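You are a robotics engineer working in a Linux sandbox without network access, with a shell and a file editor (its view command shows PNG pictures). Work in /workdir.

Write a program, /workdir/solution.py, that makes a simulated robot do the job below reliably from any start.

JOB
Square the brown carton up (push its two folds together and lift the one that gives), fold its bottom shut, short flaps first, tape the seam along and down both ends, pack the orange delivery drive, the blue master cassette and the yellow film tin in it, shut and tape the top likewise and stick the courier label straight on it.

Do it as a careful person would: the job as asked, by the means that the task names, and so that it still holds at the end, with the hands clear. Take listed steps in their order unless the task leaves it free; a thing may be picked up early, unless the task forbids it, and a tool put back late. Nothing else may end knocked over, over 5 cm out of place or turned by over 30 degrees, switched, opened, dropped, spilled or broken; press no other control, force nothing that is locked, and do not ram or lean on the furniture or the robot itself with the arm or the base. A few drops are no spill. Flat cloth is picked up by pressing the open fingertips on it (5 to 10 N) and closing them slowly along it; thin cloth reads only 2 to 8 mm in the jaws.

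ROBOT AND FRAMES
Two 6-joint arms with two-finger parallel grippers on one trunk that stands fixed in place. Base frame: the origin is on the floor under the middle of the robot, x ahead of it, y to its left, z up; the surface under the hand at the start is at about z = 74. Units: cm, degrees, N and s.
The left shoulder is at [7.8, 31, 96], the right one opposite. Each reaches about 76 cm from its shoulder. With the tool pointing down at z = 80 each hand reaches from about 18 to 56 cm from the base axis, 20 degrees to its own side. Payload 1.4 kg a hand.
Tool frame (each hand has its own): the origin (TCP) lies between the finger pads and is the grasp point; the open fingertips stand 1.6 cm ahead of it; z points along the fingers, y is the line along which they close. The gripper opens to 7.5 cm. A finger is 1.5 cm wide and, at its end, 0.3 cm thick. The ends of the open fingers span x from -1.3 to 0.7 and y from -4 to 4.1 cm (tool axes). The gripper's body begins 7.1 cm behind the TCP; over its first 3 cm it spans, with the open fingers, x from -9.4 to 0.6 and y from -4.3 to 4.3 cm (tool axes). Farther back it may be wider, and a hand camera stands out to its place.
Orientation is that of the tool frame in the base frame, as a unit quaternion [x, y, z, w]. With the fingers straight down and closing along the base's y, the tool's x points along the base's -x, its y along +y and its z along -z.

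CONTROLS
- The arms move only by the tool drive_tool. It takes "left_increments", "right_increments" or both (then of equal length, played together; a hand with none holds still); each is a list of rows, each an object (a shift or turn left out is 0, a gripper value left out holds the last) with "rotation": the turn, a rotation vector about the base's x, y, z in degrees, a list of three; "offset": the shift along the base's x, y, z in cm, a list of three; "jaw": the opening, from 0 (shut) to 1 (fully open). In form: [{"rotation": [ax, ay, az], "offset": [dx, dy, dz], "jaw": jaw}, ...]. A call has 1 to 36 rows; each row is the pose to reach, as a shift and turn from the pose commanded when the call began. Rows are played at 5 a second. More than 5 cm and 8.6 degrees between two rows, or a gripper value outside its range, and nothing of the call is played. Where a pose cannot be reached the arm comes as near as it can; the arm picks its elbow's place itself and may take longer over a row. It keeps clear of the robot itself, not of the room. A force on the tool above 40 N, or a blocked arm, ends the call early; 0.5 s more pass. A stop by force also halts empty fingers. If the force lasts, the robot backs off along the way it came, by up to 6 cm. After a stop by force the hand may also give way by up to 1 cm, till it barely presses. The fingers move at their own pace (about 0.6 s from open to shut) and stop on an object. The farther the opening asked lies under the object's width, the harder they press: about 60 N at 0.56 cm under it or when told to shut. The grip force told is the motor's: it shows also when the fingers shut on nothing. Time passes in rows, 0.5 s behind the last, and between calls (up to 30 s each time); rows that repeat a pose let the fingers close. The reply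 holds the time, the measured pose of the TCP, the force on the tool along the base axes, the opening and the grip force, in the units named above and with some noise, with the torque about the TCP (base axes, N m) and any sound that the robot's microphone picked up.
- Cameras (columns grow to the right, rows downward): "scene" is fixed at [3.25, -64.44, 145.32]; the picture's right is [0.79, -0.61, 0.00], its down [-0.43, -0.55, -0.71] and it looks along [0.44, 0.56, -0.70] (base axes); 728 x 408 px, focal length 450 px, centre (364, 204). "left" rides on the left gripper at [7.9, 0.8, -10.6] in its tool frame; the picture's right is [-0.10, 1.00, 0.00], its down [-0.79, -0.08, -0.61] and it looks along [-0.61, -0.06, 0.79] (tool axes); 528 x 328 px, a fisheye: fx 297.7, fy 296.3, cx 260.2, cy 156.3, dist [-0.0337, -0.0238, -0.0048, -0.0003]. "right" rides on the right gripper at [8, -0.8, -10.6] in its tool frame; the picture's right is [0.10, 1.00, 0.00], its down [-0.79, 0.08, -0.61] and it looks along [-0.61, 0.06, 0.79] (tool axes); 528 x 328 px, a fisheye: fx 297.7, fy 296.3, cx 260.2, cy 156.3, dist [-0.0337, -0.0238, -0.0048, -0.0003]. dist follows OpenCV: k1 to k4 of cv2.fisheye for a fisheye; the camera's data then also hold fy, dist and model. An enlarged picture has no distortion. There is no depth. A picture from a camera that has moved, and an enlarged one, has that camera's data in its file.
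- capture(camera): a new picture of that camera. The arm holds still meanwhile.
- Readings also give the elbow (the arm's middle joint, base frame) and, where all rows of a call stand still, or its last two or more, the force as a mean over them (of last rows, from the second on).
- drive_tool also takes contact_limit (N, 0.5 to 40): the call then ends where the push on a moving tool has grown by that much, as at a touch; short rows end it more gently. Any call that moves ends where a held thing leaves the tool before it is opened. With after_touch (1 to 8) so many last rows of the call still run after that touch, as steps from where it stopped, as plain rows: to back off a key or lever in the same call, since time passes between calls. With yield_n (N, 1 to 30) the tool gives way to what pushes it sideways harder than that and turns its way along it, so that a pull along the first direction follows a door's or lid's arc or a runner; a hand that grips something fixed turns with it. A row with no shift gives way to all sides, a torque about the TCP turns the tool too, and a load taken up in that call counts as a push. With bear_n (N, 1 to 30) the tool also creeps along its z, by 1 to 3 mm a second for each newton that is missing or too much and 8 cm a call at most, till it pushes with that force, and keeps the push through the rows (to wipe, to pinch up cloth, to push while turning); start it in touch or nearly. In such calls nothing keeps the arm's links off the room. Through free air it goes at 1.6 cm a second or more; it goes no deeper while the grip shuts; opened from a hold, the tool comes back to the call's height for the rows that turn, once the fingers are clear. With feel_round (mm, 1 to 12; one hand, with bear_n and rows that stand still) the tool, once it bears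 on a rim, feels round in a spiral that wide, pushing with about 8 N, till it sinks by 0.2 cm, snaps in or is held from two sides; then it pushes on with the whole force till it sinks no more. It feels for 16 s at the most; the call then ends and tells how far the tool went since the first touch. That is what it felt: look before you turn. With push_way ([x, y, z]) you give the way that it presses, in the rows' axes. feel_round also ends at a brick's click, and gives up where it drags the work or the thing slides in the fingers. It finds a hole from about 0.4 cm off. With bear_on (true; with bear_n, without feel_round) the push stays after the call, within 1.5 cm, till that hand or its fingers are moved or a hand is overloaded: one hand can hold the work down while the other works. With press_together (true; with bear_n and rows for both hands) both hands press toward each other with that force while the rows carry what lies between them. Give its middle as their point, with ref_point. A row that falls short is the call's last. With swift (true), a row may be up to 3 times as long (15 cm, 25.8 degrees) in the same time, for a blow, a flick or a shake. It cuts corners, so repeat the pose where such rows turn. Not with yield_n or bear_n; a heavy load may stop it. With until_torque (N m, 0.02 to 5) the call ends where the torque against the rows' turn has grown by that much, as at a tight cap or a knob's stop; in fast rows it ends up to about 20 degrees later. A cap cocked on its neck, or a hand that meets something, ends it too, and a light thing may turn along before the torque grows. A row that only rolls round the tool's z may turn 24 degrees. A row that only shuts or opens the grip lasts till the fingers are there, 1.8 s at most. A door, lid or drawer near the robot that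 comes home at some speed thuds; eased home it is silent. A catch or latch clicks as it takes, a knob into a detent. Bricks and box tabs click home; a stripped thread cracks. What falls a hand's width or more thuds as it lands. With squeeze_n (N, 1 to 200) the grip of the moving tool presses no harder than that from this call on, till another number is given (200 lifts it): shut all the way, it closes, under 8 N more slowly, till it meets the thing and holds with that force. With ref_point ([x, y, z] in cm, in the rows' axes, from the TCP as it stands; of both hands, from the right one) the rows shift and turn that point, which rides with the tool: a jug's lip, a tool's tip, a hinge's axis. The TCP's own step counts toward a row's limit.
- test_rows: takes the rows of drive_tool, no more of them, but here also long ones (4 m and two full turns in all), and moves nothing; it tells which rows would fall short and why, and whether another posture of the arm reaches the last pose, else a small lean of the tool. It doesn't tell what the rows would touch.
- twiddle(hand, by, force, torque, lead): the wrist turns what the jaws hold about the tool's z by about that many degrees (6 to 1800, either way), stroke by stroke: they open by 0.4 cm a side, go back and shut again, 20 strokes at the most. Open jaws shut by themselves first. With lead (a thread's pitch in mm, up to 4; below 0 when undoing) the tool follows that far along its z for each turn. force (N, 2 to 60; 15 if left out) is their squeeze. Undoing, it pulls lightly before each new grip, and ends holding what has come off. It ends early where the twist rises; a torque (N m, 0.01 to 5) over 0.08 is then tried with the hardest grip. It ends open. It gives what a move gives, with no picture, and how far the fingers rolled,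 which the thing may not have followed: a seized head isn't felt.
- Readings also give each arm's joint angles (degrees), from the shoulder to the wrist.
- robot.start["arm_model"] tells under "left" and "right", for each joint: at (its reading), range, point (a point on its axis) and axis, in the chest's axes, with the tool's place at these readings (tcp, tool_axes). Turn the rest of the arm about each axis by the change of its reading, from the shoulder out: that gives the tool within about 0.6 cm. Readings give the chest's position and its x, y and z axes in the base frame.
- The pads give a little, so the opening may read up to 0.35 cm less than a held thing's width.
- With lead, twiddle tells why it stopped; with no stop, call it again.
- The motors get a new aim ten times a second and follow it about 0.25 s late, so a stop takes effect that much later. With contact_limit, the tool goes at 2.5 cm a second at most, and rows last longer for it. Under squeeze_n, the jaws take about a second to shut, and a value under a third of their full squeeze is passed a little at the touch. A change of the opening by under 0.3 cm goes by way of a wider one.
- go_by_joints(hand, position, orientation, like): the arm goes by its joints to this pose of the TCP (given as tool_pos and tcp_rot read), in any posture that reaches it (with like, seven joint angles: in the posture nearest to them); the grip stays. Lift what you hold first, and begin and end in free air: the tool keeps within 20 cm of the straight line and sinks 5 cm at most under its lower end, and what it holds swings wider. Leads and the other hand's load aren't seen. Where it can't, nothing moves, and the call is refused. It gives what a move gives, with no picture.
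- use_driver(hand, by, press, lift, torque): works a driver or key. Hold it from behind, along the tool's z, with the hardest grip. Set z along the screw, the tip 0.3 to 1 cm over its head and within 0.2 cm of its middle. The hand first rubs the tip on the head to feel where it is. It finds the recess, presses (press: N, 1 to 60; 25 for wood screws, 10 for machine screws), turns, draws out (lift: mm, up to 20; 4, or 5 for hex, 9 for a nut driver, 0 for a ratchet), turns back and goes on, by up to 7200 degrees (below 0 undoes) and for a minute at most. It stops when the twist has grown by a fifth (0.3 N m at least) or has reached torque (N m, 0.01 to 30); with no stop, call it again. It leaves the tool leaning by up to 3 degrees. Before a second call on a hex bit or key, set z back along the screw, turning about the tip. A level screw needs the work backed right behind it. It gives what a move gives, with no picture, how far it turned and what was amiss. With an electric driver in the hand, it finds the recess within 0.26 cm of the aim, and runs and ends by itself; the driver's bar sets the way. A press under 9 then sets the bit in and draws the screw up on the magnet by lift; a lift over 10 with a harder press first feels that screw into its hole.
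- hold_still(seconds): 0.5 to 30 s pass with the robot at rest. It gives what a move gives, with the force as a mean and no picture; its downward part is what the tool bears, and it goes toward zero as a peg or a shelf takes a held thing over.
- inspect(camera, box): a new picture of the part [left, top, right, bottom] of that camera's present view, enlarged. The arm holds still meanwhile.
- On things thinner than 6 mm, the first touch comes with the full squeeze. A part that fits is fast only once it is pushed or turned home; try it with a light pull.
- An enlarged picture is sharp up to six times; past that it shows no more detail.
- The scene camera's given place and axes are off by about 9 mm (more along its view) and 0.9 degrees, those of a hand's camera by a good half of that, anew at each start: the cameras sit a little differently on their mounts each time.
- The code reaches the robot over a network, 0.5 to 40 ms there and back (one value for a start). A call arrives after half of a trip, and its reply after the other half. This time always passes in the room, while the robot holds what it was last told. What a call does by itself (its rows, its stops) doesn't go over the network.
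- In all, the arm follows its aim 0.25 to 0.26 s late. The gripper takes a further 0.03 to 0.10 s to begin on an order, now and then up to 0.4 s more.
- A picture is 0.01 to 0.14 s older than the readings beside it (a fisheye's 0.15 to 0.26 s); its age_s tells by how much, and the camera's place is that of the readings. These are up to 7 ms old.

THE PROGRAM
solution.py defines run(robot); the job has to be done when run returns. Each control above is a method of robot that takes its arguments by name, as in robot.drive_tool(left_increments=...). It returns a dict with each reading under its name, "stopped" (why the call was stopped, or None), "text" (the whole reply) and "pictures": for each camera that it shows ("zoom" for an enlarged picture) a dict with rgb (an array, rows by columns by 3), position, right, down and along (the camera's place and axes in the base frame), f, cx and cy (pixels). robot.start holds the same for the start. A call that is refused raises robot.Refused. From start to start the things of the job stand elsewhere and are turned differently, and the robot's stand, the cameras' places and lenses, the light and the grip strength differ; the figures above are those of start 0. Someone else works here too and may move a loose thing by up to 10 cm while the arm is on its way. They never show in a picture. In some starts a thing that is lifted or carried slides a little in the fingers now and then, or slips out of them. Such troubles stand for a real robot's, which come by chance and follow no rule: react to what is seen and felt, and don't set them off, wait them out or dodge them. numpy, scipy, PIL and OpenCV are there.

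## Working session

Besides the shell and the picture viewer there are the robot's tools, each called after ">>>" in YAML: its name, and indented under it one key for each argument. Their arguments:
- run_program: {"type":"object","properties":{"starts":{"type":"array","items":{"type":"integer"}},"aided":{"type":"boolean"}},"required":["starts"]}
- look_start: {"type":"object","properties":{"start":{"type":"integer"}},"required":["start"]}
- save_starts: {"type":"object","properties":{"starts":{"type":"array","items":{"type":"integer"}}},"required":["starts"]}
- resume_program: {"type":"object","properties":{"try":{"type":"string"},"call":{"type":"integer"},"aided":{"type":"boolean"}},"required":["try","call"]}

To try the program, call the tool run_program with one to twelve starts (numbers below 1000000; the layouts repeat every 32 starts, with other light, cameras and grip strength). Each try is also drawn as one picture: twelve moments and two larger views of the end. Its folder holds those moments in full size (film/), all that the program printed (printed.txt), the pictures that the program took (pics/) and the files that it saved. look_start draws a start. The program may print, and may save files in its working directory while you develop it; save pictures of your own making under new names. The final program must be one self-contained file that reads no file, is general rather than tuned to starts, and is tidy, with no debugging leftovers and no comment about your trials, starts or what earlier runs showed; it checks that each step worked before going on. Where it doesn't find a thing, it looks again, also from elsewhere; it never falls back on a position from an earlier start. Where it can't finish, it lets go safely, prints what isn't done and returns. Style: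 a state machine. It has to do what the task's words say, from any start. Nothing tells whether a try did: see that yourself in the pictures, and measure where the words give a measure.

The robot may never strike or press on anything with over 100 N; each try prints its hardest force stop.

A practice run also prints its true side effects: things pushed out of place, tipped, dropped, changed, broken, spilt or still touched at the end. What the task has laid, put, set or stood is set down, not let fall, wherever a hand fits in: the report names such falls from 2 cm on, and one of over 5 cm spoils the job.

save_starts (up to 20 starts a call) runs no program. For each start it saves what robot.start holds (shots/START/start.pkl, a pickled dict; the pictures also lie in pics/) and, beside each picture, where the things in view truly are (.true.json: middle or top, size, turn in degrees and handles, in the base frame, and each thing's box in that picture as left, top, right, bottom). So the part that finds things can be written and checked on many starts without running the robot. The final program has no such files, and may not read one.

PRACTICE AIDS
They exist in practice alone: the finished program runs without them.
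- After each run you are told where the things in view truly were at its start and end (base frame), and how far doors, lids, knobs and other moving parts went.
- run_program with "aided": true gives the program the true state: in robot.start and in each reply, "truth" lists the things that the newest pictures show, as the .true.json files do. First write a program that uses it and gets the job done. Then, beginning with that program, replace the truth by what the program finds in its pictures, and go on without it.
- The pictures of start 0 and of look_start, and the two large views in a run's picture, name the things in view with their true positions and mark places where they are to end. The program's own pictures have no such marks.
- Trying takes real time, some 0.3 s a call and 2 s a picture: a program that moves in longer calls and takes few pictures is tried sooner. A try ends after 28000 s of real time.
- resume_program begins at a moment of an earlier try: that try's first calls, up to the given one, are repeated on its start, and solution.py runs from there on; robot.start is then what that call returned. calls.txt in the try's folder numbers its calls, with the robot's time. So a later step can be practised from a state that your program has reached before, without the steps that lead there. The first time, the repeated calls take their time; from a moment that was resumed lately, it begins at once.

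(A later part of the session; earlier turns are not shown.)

View /workdir/tmp/a.png

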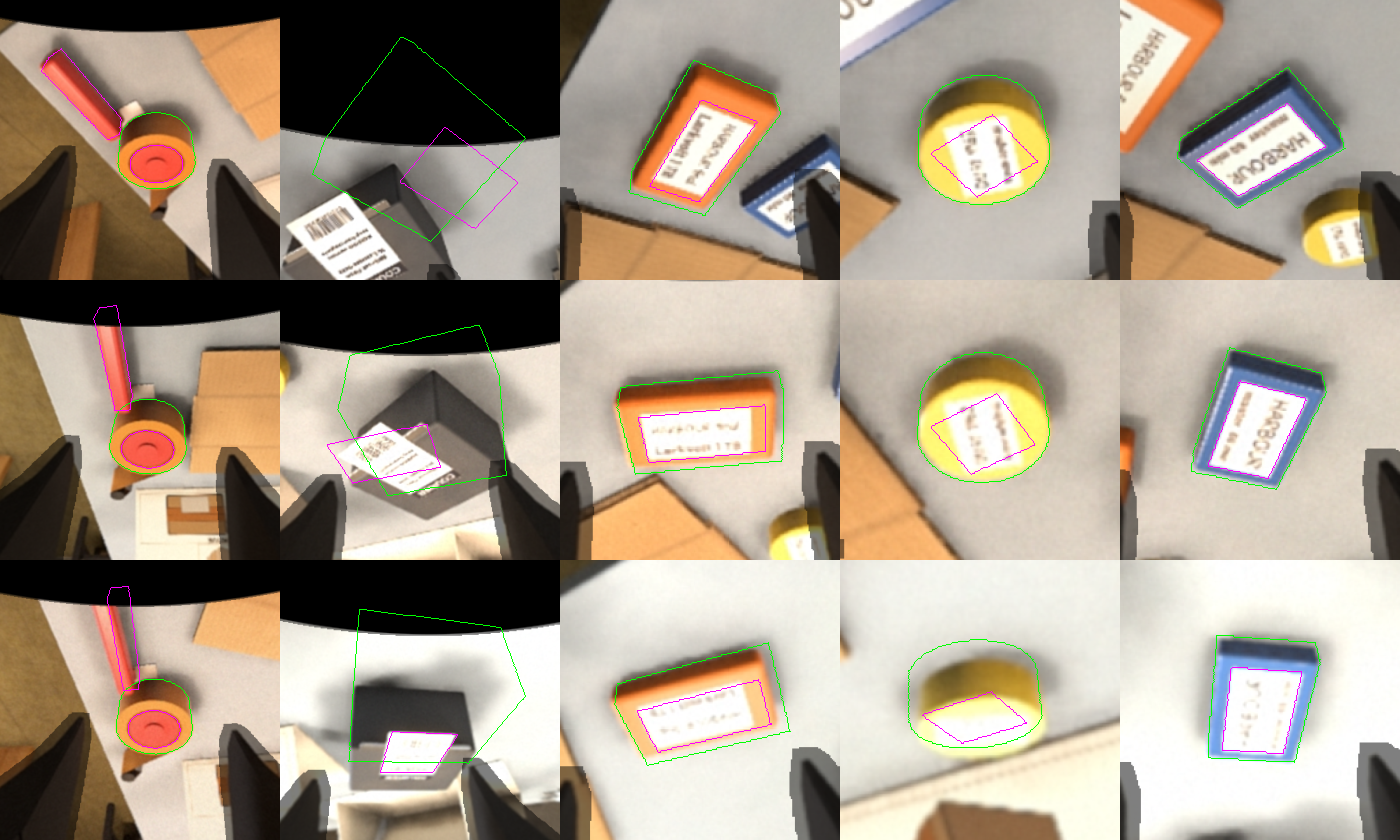

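```bash
cd /workdir && ls -la . src tools exp && wc src/*.py && cat src/a_core.py
```

```text
.:
total 148
drwxr-xr-x 11 agent agent  4096 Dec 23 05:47 .
drwxr-xr-x 22 root  root   4096 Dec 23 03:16 ..
drwxr-xr-x  2 agent agent  4096 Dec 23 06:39 exp
drwxr-xr-x  5 agent agent  4096 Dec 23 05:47 old
drwxr-xr-x  2 agent agent  4096 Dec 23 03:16 pics
drwxr-xr-x 65 agent agent  4096 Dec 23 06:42 runs
drwxr-xr-x 14 agent agent  4096 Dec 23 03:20 shots
-rw-r--r--  1 agent agent 90439 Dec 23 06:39 solution.py
drwxr-xr-x  2 agent agent  4096 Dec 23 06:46 src
drwxr-xr-x  3 agent agent  4096 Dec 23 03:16 start0
drwxr-xr-x  2 agent agent  4096 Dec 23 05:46 tmp
drwxr-xr-x  2 agent agent  4096 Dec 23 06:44 tools

exp:
total 36
drwxr-xr-x  2 agent agent 4096 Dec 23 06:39 .
drwxr-xr-x 11 agent agent 4096 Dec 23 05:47 ..
-rw-r--r--  1 agent agent 2100 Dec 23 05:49 a1.py
-rw-r--r--  1 agent agent 1997 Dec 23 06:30 r1.py
-rw-r--r--  1 agent agent  276 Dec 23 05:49 r2.py
-rw-r--r--  1 agent agent  733 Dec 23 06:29 r3.py
-rw-r--r--  1 agent agent  269 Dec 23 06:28 r4.py
-rw-r--r--  1 agent agent  434 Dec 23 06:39 v1.py
-rw-r--r--  1 agent agent  708 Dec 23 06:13 x.py

src:
total 108
drwxr-xr-x  2 agent agent  4096 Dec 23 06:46 .
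drwxr-xr-x 11 agent agent  4096 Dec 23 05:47 ..
-rw-r--r--  1 agent agent 11955 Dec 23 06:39 a_core.py
-rw-r--r--  1 agent agent  6111 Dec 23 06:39 b_things.py
-rw-r--r--  1 agent agent  8372 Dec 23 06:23 c_pilot.py
-rw-r--r--  1 agent agent 11967 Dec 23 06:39 d_camera.py
-rw-r--r--  1 agent agent  9696 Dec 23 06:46 e_eyes.py
-rw-r--r--  1 agent agent 31592 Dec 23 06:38 f_job.py
-rw-r--r--  1 agent agent 10027 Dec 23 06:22 z_dev.py

tools:
total 64
drwxr-xr-x  2 agent agent  4096 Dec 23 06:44 .
drwxr-xr-x 11 agent agent  4096 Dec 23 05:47 ..
-rw-r--r--  1 agent agent   788 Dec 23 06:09 build.py
-rw-r--r--  1 agent agent  2956 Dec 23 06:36 kin.py
-rwxr-xr-x  1 agent agent   269 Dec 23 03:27 last.sh
-rw-r--r--  1 agent agent  2385 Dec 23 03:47 layouts.json
-rw-r--r--  1 agent agent  5091 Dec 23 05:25 lib.py
-rw-r--r--  1 agent agent  1032 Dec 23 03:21 mont.py
-rw-r--r--  1 agent agent  1770 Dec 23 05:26 plan.py
-rw-r--r--  1 agent agent  2071 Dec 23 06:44 play.py
-rw-r--r--  1 agent agent 14243 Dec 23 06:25 replica.py
-rw-r--r--  1 agent agent  1362 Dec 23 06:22 rrun.py
  266  1407 11955 src/a_core.py
  134   802  6111 src/b_things.py
  152   964  8372 src/c_pilot.py
  203  1353 11967 src/d_camera.py
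  168  1116  9696 src/e_eyes.py
  593  3638 31592 src/f_job.py
  168  1301 10027 src/z_dev.py
 1684 10581 89720 total
import itertools
import math

import cv2
import numpy as np
from scipy.spatial import ConvexHull
from scipy.spatial.transform import Rotation

# ---------------------------------------------------------------- geometry

X, Y, Z = np.eye(3)
NOTHING = np.zeros(3)
DOWN = np.diag([-1.0, 1.0, -1.0])
TIP = np.array([-0.3, 0.0, 1.6])  # the end of the shut fingers, in the tool frame
SIDE = {"left": 1, "right": -1}
HANDS = tuple(SIDE)
OTHER = {"left": "right", "right": "left"}
TABLE = 74.0
OPENING = 7.5


class Trouble(Exception):
    """A step did not do what it was meant to do."""


def vec(*values):
    return np.array(values, float)


def unit(v):
    return np.asarray(v, float) / np.linalg.norm(v)


def spoke(degrees):
    """The level unit vector with that heading: cosine, sine, 0."""
    return vec(math.cos(math.radians(degrees)), math.sin(math.radians(degrees)), 0)


def heading(v):
    return math.degrees(math.atan2(v[1], v[0]))


def wrap(degrees, period=360.0):
    return (degrees + period / 2) % period - period / 2


def from_rotvec(degrees):
    return cv2.Rodrigues(np.radians(np.asarray(degrees, float)))[0]


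def to_rotvec(matrix):
    return Rotation.from_matrix(matrix).as_rotvec(degrees=True)


def turn(axis, degrees):
    return from_rotvec(axis * degrees)


class Pose:
    """A rigid frame: origin p and axes R (as columns). As a tool's pose it may carry a force that a tool point exerts."""

    def __init__(self, p=NOTHING, R=np.eye(3), force=NOTHING, point=NOTHING):
        self.p, self.R, self.force, self.point = np.array(p, float), np.array(R, float), np.array(force, float), point

    def __matmul__(self, other):
        if isinstance(other, Pose):
            return Pose(self.p + self.R @ other.p, self.R @ other.R, self.R @ other.force, other.point)
        return np.asarray(other, float) @ self.R.T + self.p

    def inv(self):
        return Pose(-self.R.T @ self.p, self.R.T)

    def shifted(self, offset):
        return Pose(self.p + offset, self.R)

    def toward(self, other, share):
        spin = from_rotvec(share * to_rotvec(other.R @ self.R.T))
        return Pose(self.p + share * (other.p - self.p), spin @ self.R, self.force + share * (other.force - self.force),
                    other.point if other.force.any() else self.point)

    def gap(self, other):
        """Distance and angle to another pose."""
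        return vec(np.linalg.norm(other.p - self.p), np.linalg.norm(to_rotvec(other.R @ self.R.T)))


def placing(point, at, axes, force=NOTHING):
    """The pose with these axes whose own `point` lies at `at` and exerts `force` there."""
    return Pose(np.asarray(at, float) - axes @ point, axes, force, point)


def level(x, y, yaw, height=0.0):
    """A frame on the table, or that high over it."""
    return Pose((x, y, TABLE + height), turn(Z, yaw))


def finger(hand, at, pitch=0.0, tilt=0.0, force=NOTHING, yaw=0.0, roll=0.0):
    """The pose with the fingertips at `at`: pitched to point ahead, and tilted out to the hand's own side."""
    axes = turn(Z, yaw) @ turn(Y, -pitch) @ turn(X, -SIDE[hand] * tilt) @ turn(Z, -SIDE[hand] * roll) @ DOWN
    return placing(TIP, at, axes, force)


# ---------------------------------------------------------------- arms

class ArmModel:
    """Kinematics of one arm in the base frame."""

    USED = [0, 1, 3, 4, 5, 6]
    STIFFNESS = np.radians([8000.0, 8000.0, 8000.0, 1000.0, 1000.0, 1000.0])  # N cm per degree
    SHOULDER, UPPER, FORE, CUFF, WRIST = (2.0, 0.0, 4.09), 26.4, (24.5, 6.0), 7.4, (-4.39, 0.0, -16.62)

    def __init__(self, model, chest):
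        self.at = np.array(model["at"], float)[self.USED]
        self.low, self.high = np.array(model["range"], float)[self.USED].T
        self.high[3] -= 6.0  # the wrist meets the forearm before its stop
        self.points = chest @ np.array(model["point"], float)[self.USED]
        self.axes = np.array([chest.R @ unit(model["axis"][k]) for k in self.USED])
        axes = Rotation.from_matrix(np.array(model["tool_axes"]).T).as_matrix()
        self.tool = chest @ Pose(model["tcp"], axes)
        self.bias = np.zeros(6)  # true joint angles less their readings

    def chain(self, joints):
        """Tool pose, and each joint's point and axis."""
        R, p = np.eye(3), np.zeros(3)
        points, axes = np.empty((6, 3)), np.empty((6, 3))
        for k, angle in enumerate(np.radians(joints - self.at)):
            points[k], axes[k] = R @ self.points[k] + p, R @ self.axes[k]
            R = R @ cv2.Rodrigues(self.axes[k] * angle)[0]
            p = points[k] - R @ self.points[k]
        return Pose(p, R) @ self.tool, points, axes

    def posture(self, goal):
        """Joint angles for a pose in closed form, whatever the joints' ranges."""
        wrist, base = goal @ self.WRIST, self.points[0]
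        swing = heading(wrist - base)
        plane = turn(Z, swing)
        x, _, z = (plane.T @ goal.R).T
        pitch = heading((z[0], -z[2]))
        level = turn(Y, pitch) @ -Z
        roll = heading((level @ x, np.cross(level, x) @ z))
        out, _, up = plane.T @ (wrist - base) - self.SHOULDER - self.CUFF * turn(Y, pitch) @ X
        upper, fore = self.UPPER, math.hypot(*self.FORE)
        bend = math.acos(np.clip((out ** 2 + up ** 2 - upper ** 2 - fore ** 2) / (2 * upper * fore), -1, 0.995))
        lift = heading((up, out)) - heading((upper + fore * math.cos(bend), fore * math.sin(bend)))
        elbow = math.degrees(bend) + heading(self.FORE)
        side, lean = np.sign(self.axes[0, 2]), math.degrees(math.asin(np.clip(z[1], -1, 1)))
        return vec(side * swing, lift, elbow, pitch - lift - elbow + 90, 90 - side * lean, side * roll)

    def solve(self, goal, margin=3.0):
        """Joint angles for a pose, place before turn, and the degrees (1 mm as one) that they miss it by."""
        low, high = self.low + self.bias + margin, self.high + self.bias - margin
        joints = np.clip(self.posture(goal), low, high)
        for _ in range(30):
            pose, points, axes = self.chain(joints)
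            spin = cv2.Rodrigues(goal.R @ pose.R.T)[0].ravel()
            error = np.concatenate([goal.p - pose.p, 3.0 * spin])
            J = np.vstack([np.cross(axes, pose.p - points).T, 3.0 * axes.T])
            push = J.T @ error
            for _ in range(2):
                step = np.degrees(np.linalg.solve(J.T @ J + (0.05 + error @ error) * np.eye(6), push))
                held = ((joints <= low) & (step < 0)) | ((joints >= high) & (step > 0))
                if not held.any():
                    break
                J[:, held], push[held] = 0.0, 0.0
            if np.abs(step).max() < 0.02:
                break
            joints = np.clip(joints + step * min(1.0, 25.0 / np.abs(step).max()), low, high)
        return joints, 10 * np.linalg.norm(error[:3]) + math.degrees(np.linalg.norm(spin))

    def room(self, joints):
        """Degrees left to the nearest joint limit."""
        return min((joints - self.bias - self.low).min(), (self.high + self.bias - joints).min())

    def give(self, joints, point):
        """How far each joint gives way, in degrees for each newton on a tool point."""
        pose, points, axes = self.chain(joints)
        return np.cross(axes, pose @ point - points) / self.STIFFNESS[:, None]


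class Arms:
    """Both arms. A step, {hand: Pose}, tells where the tools are to be; the orders allow for the soft joints."""

    def __init__(self, robot):
        self.robot, self.reading = robot, robot.start
        chest = Pose(robot.start["chest position"], np.array(robot.start["chest axes"]).T)
        self.model = {hand: ArmModel(robot.start["arm_model"][hand], chest) for hand in HANDS}
        self.load = {hand: (0.0, NOTHING) for hand in HANDS}  # weight carried, and where in the tool
        self.aim, self.sent, self.heard = {}, {}, []
        for hand in HANDS:
            self.take_as_read(hand)

    def take_as_read(self, hand):
        self.aim[hand], self.sent[hand] = self.pose(hand), self.read_pose(hand)

    def read_pose(self, hand):
        return Pose(self.reading[hand + "_tool_pos"], Rotation.from_quat(self.reading[hand + "_tcp_rot"]).as_matrix())

    def rest(self):
        self.reading = self.robot.hold_still(seconds=0.5)

    def joints(self, hand):
        return np.array(self.reading[hand + "_joint angles"], float)[ArmModel.USED] + self.model[hand].bias

    def pose(self, hand):
        return self.model[hand].chain(self.joints(hand))[0]

    def tip(self, hand):
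        return self.pose(hand) @ TIP

    def width(self, hand):
        return self.reading[hand + "_width"]

    def strained(self, hand, joints, pose):
        """The joint angles to order so that the arm rests at `joints` with its load and the pose's force."""
        model, (weight, centre) = self.model[hand], self.load[hand]
        pushes = ((pose.force, pose.point), (weight * Z, centre))
        return joints + sum(model.give(joints, point) @ force for force, point in pushes if force.any())

    def order(self, hand, pose):
        model = self.model[hand]
        joints = self.strained(hand, model.solve(pose, 4.0)[0], pose)
        if model.room(joints) < 3.0:
            joints = model.solve(model.chain(joints)[0])[0]
        return model.chain(joints - model.bias)[0]

    def push(self, hand, point=TIP):
        """The force that a tool point exerts, from how far the joints have given way."""
        model, joints = self.model[hand], self.joints(hand)
        ordered = model.solve(self.sent[hand], -10.0)[0] + model.bias
        return np.linalg.lstsq(model.give(joints, point), ordered - self.strained(hand, joints, Pose()), rcond=None)[0]

    def move(self, *steps, speed=15.0, spin=38.0, jaws=None, dwell=0, **options):
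        """Go straight through the steps at cm/s and degrees/s; `jaws` gives openings in cm."""
        jaws = jaws or {}
        path = [{hand: self.aim[hand] for hand in HANDS if any(hand in step for step in (jaws, *steps))}]
        clock = [0.0]
        for step in steps or [{}]:
            pairs = [(path[-1][hand], pose) for hand, pose in step.items()]
            times = [max(*a.gap(b) / (speed, spin), np.linalg.norm(a.force - b.force) / (3 * speed)) for a, b in pairs]
            clock.append(clock[-1] + max(times + [1e-3]))
            path.append({**path[-1], **step})
        rows = [{hand: self.sent[hand] for hand in path[0]}]
        for moment in np.linspace(0, clock[-1], math.ceil(5 * clock[-1]) + 1)[1:]:
            leg, share = divmod(np.interp(moment, clock, np.arange(len(clock))) - 1e-9, 1)
            before, after, last = path[int(leg)], path[int(leg) + 1], rows[-1]
            row = {hand: self.order(hand, before[hand].toward(after[hand], share)) for hand in last}
            parts = int(np.max([last[hand].gap(row[hand]) / (4.9, 8.4) for hand in last])) + 1
            rows += [{hand: last[hand].toward(row[hand], (k + 1) / parts) for hand in last} for k in range(parts)]
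        rows = rows[1:] + rows[-1:] * dwell
        for chunk in np.array_split(rows, math.ceil(len(rows) / 36)):
            self.play(chunk, jaws, options)
        self.aim.update(path[-1])

    def play(self, rows, jaws, options):
        call = {}
        for hand in rows[0]:
            begin = self.sent[hand]
            jaw = {"jaw": float(jaws[hand] / OPENING)} if hand in jaws else {}
            call[hand + "_increments"] = [{"offset": (row[hand].p - begin.p).tolist(),
                                           "rotation": to_rotvec(row[hand].R @ begin.R.T).tolist(), **jaw} for row in rows]
        self.reading = self.robot.drive_tool(**call, **options)
        self.heard.append(str(self.reading.get("heard", "")))
        self.sent.update(rows[-1])
        if self.reading["stopped"] or "out of reach" in self.reading["text"]:
            for hand in rows[0]:
                self.take_as_read(hand)
            raise Trouble(self.reading["stopped"] or "a pose was out of reach")
```

```bash
cd /workdir && cat src/b_things.py src/c_pilot.py
```

```text
# ---------------------------------------------------------------- things

CORNERS = np.array(list(itertools.product((-1.0, 1.0), repeat=3)))


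def block(centre, *halves):
    """Corners of a block, from its centre and three half edges."""
    return centre + CORNERS @ np.array(halves, float)


def slab(xs, ys, zs):
    return np.array(list(itertools.product(xs, ys, zs)), float)


def drum(x, y, radius, zs):
    return np.array([vec(x, y, z) + radius * spoke(angle) for z in zs for angle in range(0, 360, 15)])


class Thing:
    """A thing on the table, made of convex parts. Its values are x, y, yaw and whatever else shapes it.

    `patches` tells which parts show which colour; a later patch covers an earlier one.
    """

    def __init__(self, name, parts, patches):
        self.name, self.own_parts, self.patches, self.values = name, parts, patches, None

    @property
    def frame(self):
        return level(*self.values[:3])

    def parts(self, values=None):
        frame = level(*(self.values if values is None else values)[:3])
        return [frame @ part for part in self.own_parts]

    def bounds(self, values=None):
        """The middle and the radius of a ball round the thing."""
        corners = np.vstack(self.parts(values))
        middle = (corners.min(0) + corners.max(0)) / 2
        return middle, np.linalg.norm(corners - middle, axis=1).max()


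class Item(Thing):
    """A thing to pack. It lies in the carton `place` cm from the middle and `layer` cm over the floor."""

    def __init__(self, name, colour, size, sticker, place, layer=0.0):
        self.length, self.width, self.height = size
        self.colour, self.place, self.layer, self.round = colour, place, layer, self.length == self.width
        self.radius = self.width / 2 if self.round else math.hypot(self.length, self.width) / 2
        body = drum(0, 0, self.radius, (0, self.height)) if self.round else block(self.height / 2 * Z, *np.diag(size) / 2)
        super().__init__(name, [body, block(self.height * Z, *np.diag([*sticker, 0.05]) / 2)], {colour: [0], "pale": [1]})


class Gun(Thing):
    """The tape gun, lying on its side: the origin is under the middle of the roll and the handle points along -x."""

    ROLLER, GRIP, MIDDLE, WEIGHT = vec(10.7, -5.85, 2.9), vec(-9.7, -2.55, 2.9), vec(-1.9, -0.85, 2.9), 4.7
    SLIDING_HOLD = Pose(GRIP, turn(Y, -30) @ DOWN)
    TAPING_HOLD = Pose(GRIP, turn(Y, -30) @ turn(Z, 180) @ DOWN)

    def __init__(self):
        roll, hub, roller = drum(0, 0, 5.4, (0.5, 5.3)), drum(0, 0, 3.7, (5.3, 5.5)), drum(*self.ROLLER[:2], 1.25, (0.4, 5.4))
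        handle = slab((-18.75, -6.7), (-3.55, -1.55), (1.3, 4.5))
        super().__init__("tape gun", [roll, hub, handle, roller], {"orange": [0], "red": [1, 2]})


class Feeder(Thing):
    """The label feeder: the origin is under the middle of the label, which juts out along -x."""

    def __init__(self):
        body, label = slab((-2.6, 9.2), (-6, 6), (0, 7.4)), slab((-5, 3.4), (-2.8, 2.8), (7.4, 7.5))
        super().__init__("label feeder", [body, label, slab((-5, 0), (-2.8, 2.8), (0, 7.4))], {"dark": [0], "pale": [1]})


class Carton(Thing):
    """The carton. Its values are x, y, the heading of the long walls and the angle between neighbouring walls.

    `lying`, it rests on a long wall, whose middle x and y give. Standing, it rests on open flaps or (`floored`) on
    its shut bottom. `upper` holds the angles of the upper short and long flaps, from 0 (open) to 90 (shut).
    """

    LENGTH, WIDTH, CARD, FLAP, SHORT_HINGE, LONG_HINGE = 20.0, 13.0, 0.35, 6.65, 4.45, 4.8
    FLAT, SLANTED = 2.0, 48.0  # the angle between the walls as it comes, and as it springs back to once opened

    def __init__(self):
        super().__init__("carton", [], {"card": range(12)})
        self.lying, self.floored, self.upper = True, False, (0, 0)

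    @property
    def waist(self):
        """Height of the standing walls' middle over the table."""
        return self.LONG_HINGE + (0.3 if self.floored else self.FLAP)

    @property
    def lid(self):
        """Height of the shut long flaps over the table."""
        return self.waist + self.LONG_HINGE + self.CARD / 2

    def toward_robot(self, values):
        """Of the two values that give a flat carton the same outline, those with its lower long wall on the left."""
        if wrap(values[2]) > 0:
            return values
        return vec(*(level(*values[:3]) @ (-self.WIDTH * X))[:2], wrap(values[2]) + 180, values[3])

    def parts(self, values=None):
        x, y, yaw, corner = self.values if values is None else values
        across = spoke(180 - corner)
        short, long = across * self.WIDTH / 2, X * self.LENGTH / 2
        frame = (level(x, y, yaw, self.CARD) @ Pose(R=turn(X, 90)) @ Pose(short) if self.lying
                 else level(x, y, yaw, self.waist))
        walls = ((long, short, np.cross(across, Z), self.SHORT_HINGE), (short, long, Y, self.LONG_HINGE))
        plates = []
        for ((middle, half, normal, hinge), upper), side in itertools.product(zip(walls, self.upper), (1, -1)):
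            out = side * normal
            centre = side * middle + out * self.CARD / 2
            plates.append(block(centre, half, out * self.CARD / 2, Z * hinge))
            for end, angle in ((Z, upper), (-Z, 90 * self.floored)):
                c, s, _ = spoke(angle)
                leaf = (c * end - s * out) * self.FLAP / 2
                plates.append(block(centre + end * hinge + leaf, half - 0.3 * unit(half), leaf,
                                    (c * out + s * end) * self.CARD / 2))
        return list(frame @ np.array(plates))


class Solids:
    """Convex parts to keep away from."""

    def __init__(self, parts):
        planes = [np.unique(ConvexHull(part).equations.round(3), axis=0) for part in parts] or [[(0, 0, 0, 99.0)]]
        self.firsts = np.cumsum([0] + [len(some) for some in planes[:-1]])
        self.planes = np.vstack(planes)

    def distance(self, points):
        return np.maximum.reduceat(points @ self.planes[:, :3].T + self.planes[:, 3], self.firsts, axis=-1).min(-1)
# ---------------------------------------------------------------- finding poses and ways that keep clear

class Pilot:
    """Rates poses by the room that they leave, picks among plans, and takes the hands through free air."""

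    AMPLE = 1.5
    ELBOW = 38.0  # with the elbow bent less than this, the force reading is wild
    # Balls that fill a hand, in the tool frame: x, y, z, radius, and the share of the opening that adds to y.
    HAND = np.array([(x, side * y, z, radius, side * share)
                     for x, y, z, radius, share in ((-0.3, 0.1, 1.1, 0.6, 0.5), (-1.0, 0.2, -1.2, 1.2, 0.5),
                                                    (-2.0, 0.4, -4.2, 1.8, 0.5), (-8.3, 0.6, -7.0, 1.7, 0.5),
                                                    (-1.0, 2.8, -8.7, 1.8, 0), (-7.8, 2.8, -8.7, 1.8, 0))
                     for side in (1, -1)]
                    + [(-4.4, 0, -12.5, 3.5, 0), (3.5, 0, -12.2, 1.2, 0), (8.7, 0, -11.6, 2.5, 0)])
    FINGERS = 6  # so many of the balls are the fingers' ends

    def __init__(self, arms, things):
        self.arms, self.things = arms, things
        self.cargo = {hand: np.empty((0, 4)) for hand in HANDS}  # balls round what a hand carries

    def solids(self, *spared):
        return Solids([part for thing in self.things if thing not in spared and thing.values is not None
                       for part in thing.parts()])

    def balls(self, hand, joints, opening):
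        """Centres and radii of balls round a hand, its cargo, wrist and forearm."""
        pose, points, axes = self.arms.model[hand].chain(joints)
        own = np.vstack([self.HAND[:, :4] + np.outer(self.HAND[:, 4], (0, opening, 0, 0)), self.cargo[hand]])
        elbow = points[2] + 6 * unit(np.cross(points[3] - points[2], axes[2]))
        centres = np.vstack([pose @ own[:, :3], points[4], np.linspace(points[3], elbow, 4)])
        return centres, np.r_[own[:, 3], 6.0, 6.0, 4.0, 4.0, 5.0]

    def margin(self, step, avoid=None, touched=None, opening=0.0):
        """The least room in cm at a step, to joint limits (at five degrees a cm), the robot, the table and solids.

        Only the fingers may come near the `touched` solids.
        """
        rooms, shapes = [], []
        for hand, pose in step.items():
            model = self.arms.model[hand]
            joints = model.posture(pose)
            centres, radii = self.balls(hand, joints, opening)
            shapes.append((centres, radii))
            rooms.append((centres[:, 2] - radii)[self.FINGERS:len(self.HAND)].min() - TABLE + 1.0)
            if avoid:
                rooms.append((avoid.distance(centres) - radii).min())
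            if touched:
                rooms.append((touched.distance(centres) - radii)[self.FINGERS:len(self.HAND)].min() + 1.0)
            ordered = self.arms.strained(hand, joints, pose)
            if pose.force.any():
                centres = self.balls(hand, ordered, opening)[0]
            trunk = np.linalg.norm(np.maximum(centres[:, ::2] - (14.2, 84.5), 0), axis=1)
            shoulder = np.linalg.norm(np.maximum(centres - model.points[0], (-99, -99, 4)) - 4 * Z, axis=1) - 5
            rooms += [(np.minimum(trunk, shoulder) - radii).min() - 1.5,
                      min(model.room(joints) - 3, model.room(ordered) - 3, min(joints[2], ordered[2]) - self.ELBOW) / 5]
        if len(shapes) == 2:
            rooms.append(self.apart(*shapes))
        return min(rooms)

    @staticmethod
    def apart(first, second):
        distances = np.linalg.norm(first[0][:, None] - second[0], axis=-1)
        return (distances - 1.2 * (first[1][:, None] + second[1])).min()

    def choose(self, plan, avoid=None, touched=None, opening=0.0, **ranges):
        """The values, early in their ranges, with which plan(**values) gives steps with ample room; and that room."""
        best = (-math.inf, None, None)
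        for ranks in sorted(itertools.product(*(range(len(values)) for values in ranges.values())), key=sum):
            cost, room = 0.08 * sum(ranks), self.AMPLE
            if room - cost <= best[0]:
                break
            choice = {name: values[rank] for (name, values), rank in zip(ranges.items(), ranks)}
            for step in plan(**choice):
                room = min(room, self.margin(step, avoid, touched, opening))
                if room - cost <= best[0]:
                    break
            else:
                best = (room - cost, choice, room)
        return best[1:]

    def steps(self, plan, *rooms, **ranges):
        """The steps of the plan with the values that choose() picks."""
        return plan(**self.choose(plan, *rooms, **ranges)[0])

    def pair(self, plan, *rooms, **ranges):
        """Steps for both hands together, each with the values that suit it."""
        left, right = (self.steps(plan, *rooms, hand=[hand], **ranges) for hand in HANDS)
        return [{**a, **b} for a, b in zip(left, right)]

    def way(self, hand, goal, opening):
        """Poses from the present one to the goal that keep clear of the things and the other arm."""
        arms, model, other = self.arms, self.arms.model[hand], OTHER[hand]
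        begin, avoid = arms.aim[hand].shifted(NOTHING), self.solids()
        beside = self.balls(other, arms.joints(other), arms.width(other))

        def room(pose):
            return min(self.margin({hand: pose}, avoid, opening=opening),
                       self.apart(self.balls(hand, model.posture(pose), opening), beside))

        def ladder(pose):
            rungs = np.array([model.solve(pose.shifted(3 * k * Z), 6.0 if k else 3.0)[0] for k in range(10)])
            rungs[1:, 2] = np.maximum(rungs[1:, 2], self.ELBOW + 8)
            return rungs

        ends = [(pose.p, room(pose) - 0.3) for pose in (begin, goal)]
        ups, downs, rise = ladder(begin), ladder(goal), round((goal.p[2] - begin.p[2]) / 3)
        routes = []
        for up, down in {(0, 0), (1, 1), (3, 0), (0, 3), *((k + max(rise, 0), k + max(-rise, 0)) for k in (0, 1, 2, 4, 6))}:
            first, last = ups[:up + 1], downs[:down + 1][::-1]
            for shoulder, elbow in ((0, 0), (-15, 0), (-25, 22)):
                middle = (first[-1] + last[0]) / 2 + (0, shoulder, elbow, 0, 0, 0)
                routes.append(np.vstack([first, middle, last]))
        best = (math.inf, None)
        for knots in sorted(routes, key=lambda knots: np.abs(np.diff(knots, axis=0)).max(1).sum()):
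            legs = np.abs(np.diff(knots, axis=0)).max(1)
            cost, poses = 0.01 * legs.sum(), []
            for joints in np.vstack([np.linspace(a, b, int(leg / 5) + 2)[1:] for a, b, leg in zip(knots, knots[1:], legs)]):
                if cost >= best[0]:
                    break
                poses.append(model.chain(joints)[0])
                wanted = min(2.0, *(least + 0.3 * np.linalg.norm(poses[-1].p - end) for end, least in ends))
                cost += max(0.0, wanted - room(poses[-1])) ** 2
            if cost < best[0]:
                best = (cost, poses)
        return best[1][:-1] + [goal]

    def go(self, step, jaws=None, speed=22.0):
        """Take the hands to a step through free air, one after the other."""
        arms, jaws = self.arms, jaws or {}

        def crowding(hand):
            return -self.apart(self.balls(hand, arms.model[hand].posture(step[hand]), 0),
                               self.balls(OTHER[hand], arms.joints(OTHER[hand]), 0))

        for hand in sorted(step, key=crowding):
            if OTHER[hand] not in step and crowding(hand) > 0:
                self.park(OTHER[hand])
            jaw = {hand: jaws[hand]} if hand in jaws else {}
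            if jaw or (arms.aim[hand].gap(step[hand]) > (0.1, 0.5)).any():
                way = self.way(hand, step[hand], max(arms.width(hand), jaws.get(hand, 0)))
                arms.move(*({hand: pose} for pose in way), speed=speed, spin=41, jaws=jaw)

    def park(self, *hands):
        self.go({hand: finger(hand, (34, 36 * SIDE[hand], 95), 15) for hand in hands or HANDS})

    def outward(self, hand, point):
        """The heading from a hand's shoulder to a point."""
        return heading(point - self.arms.model[hand].points[0])

    def reach(self, hand, points):
        """The level distance from a hand's shoulder to points."""
        return np.linalg.norm((points - self.arms.model[hand].points[0])[..., :2], axis=-1)
```

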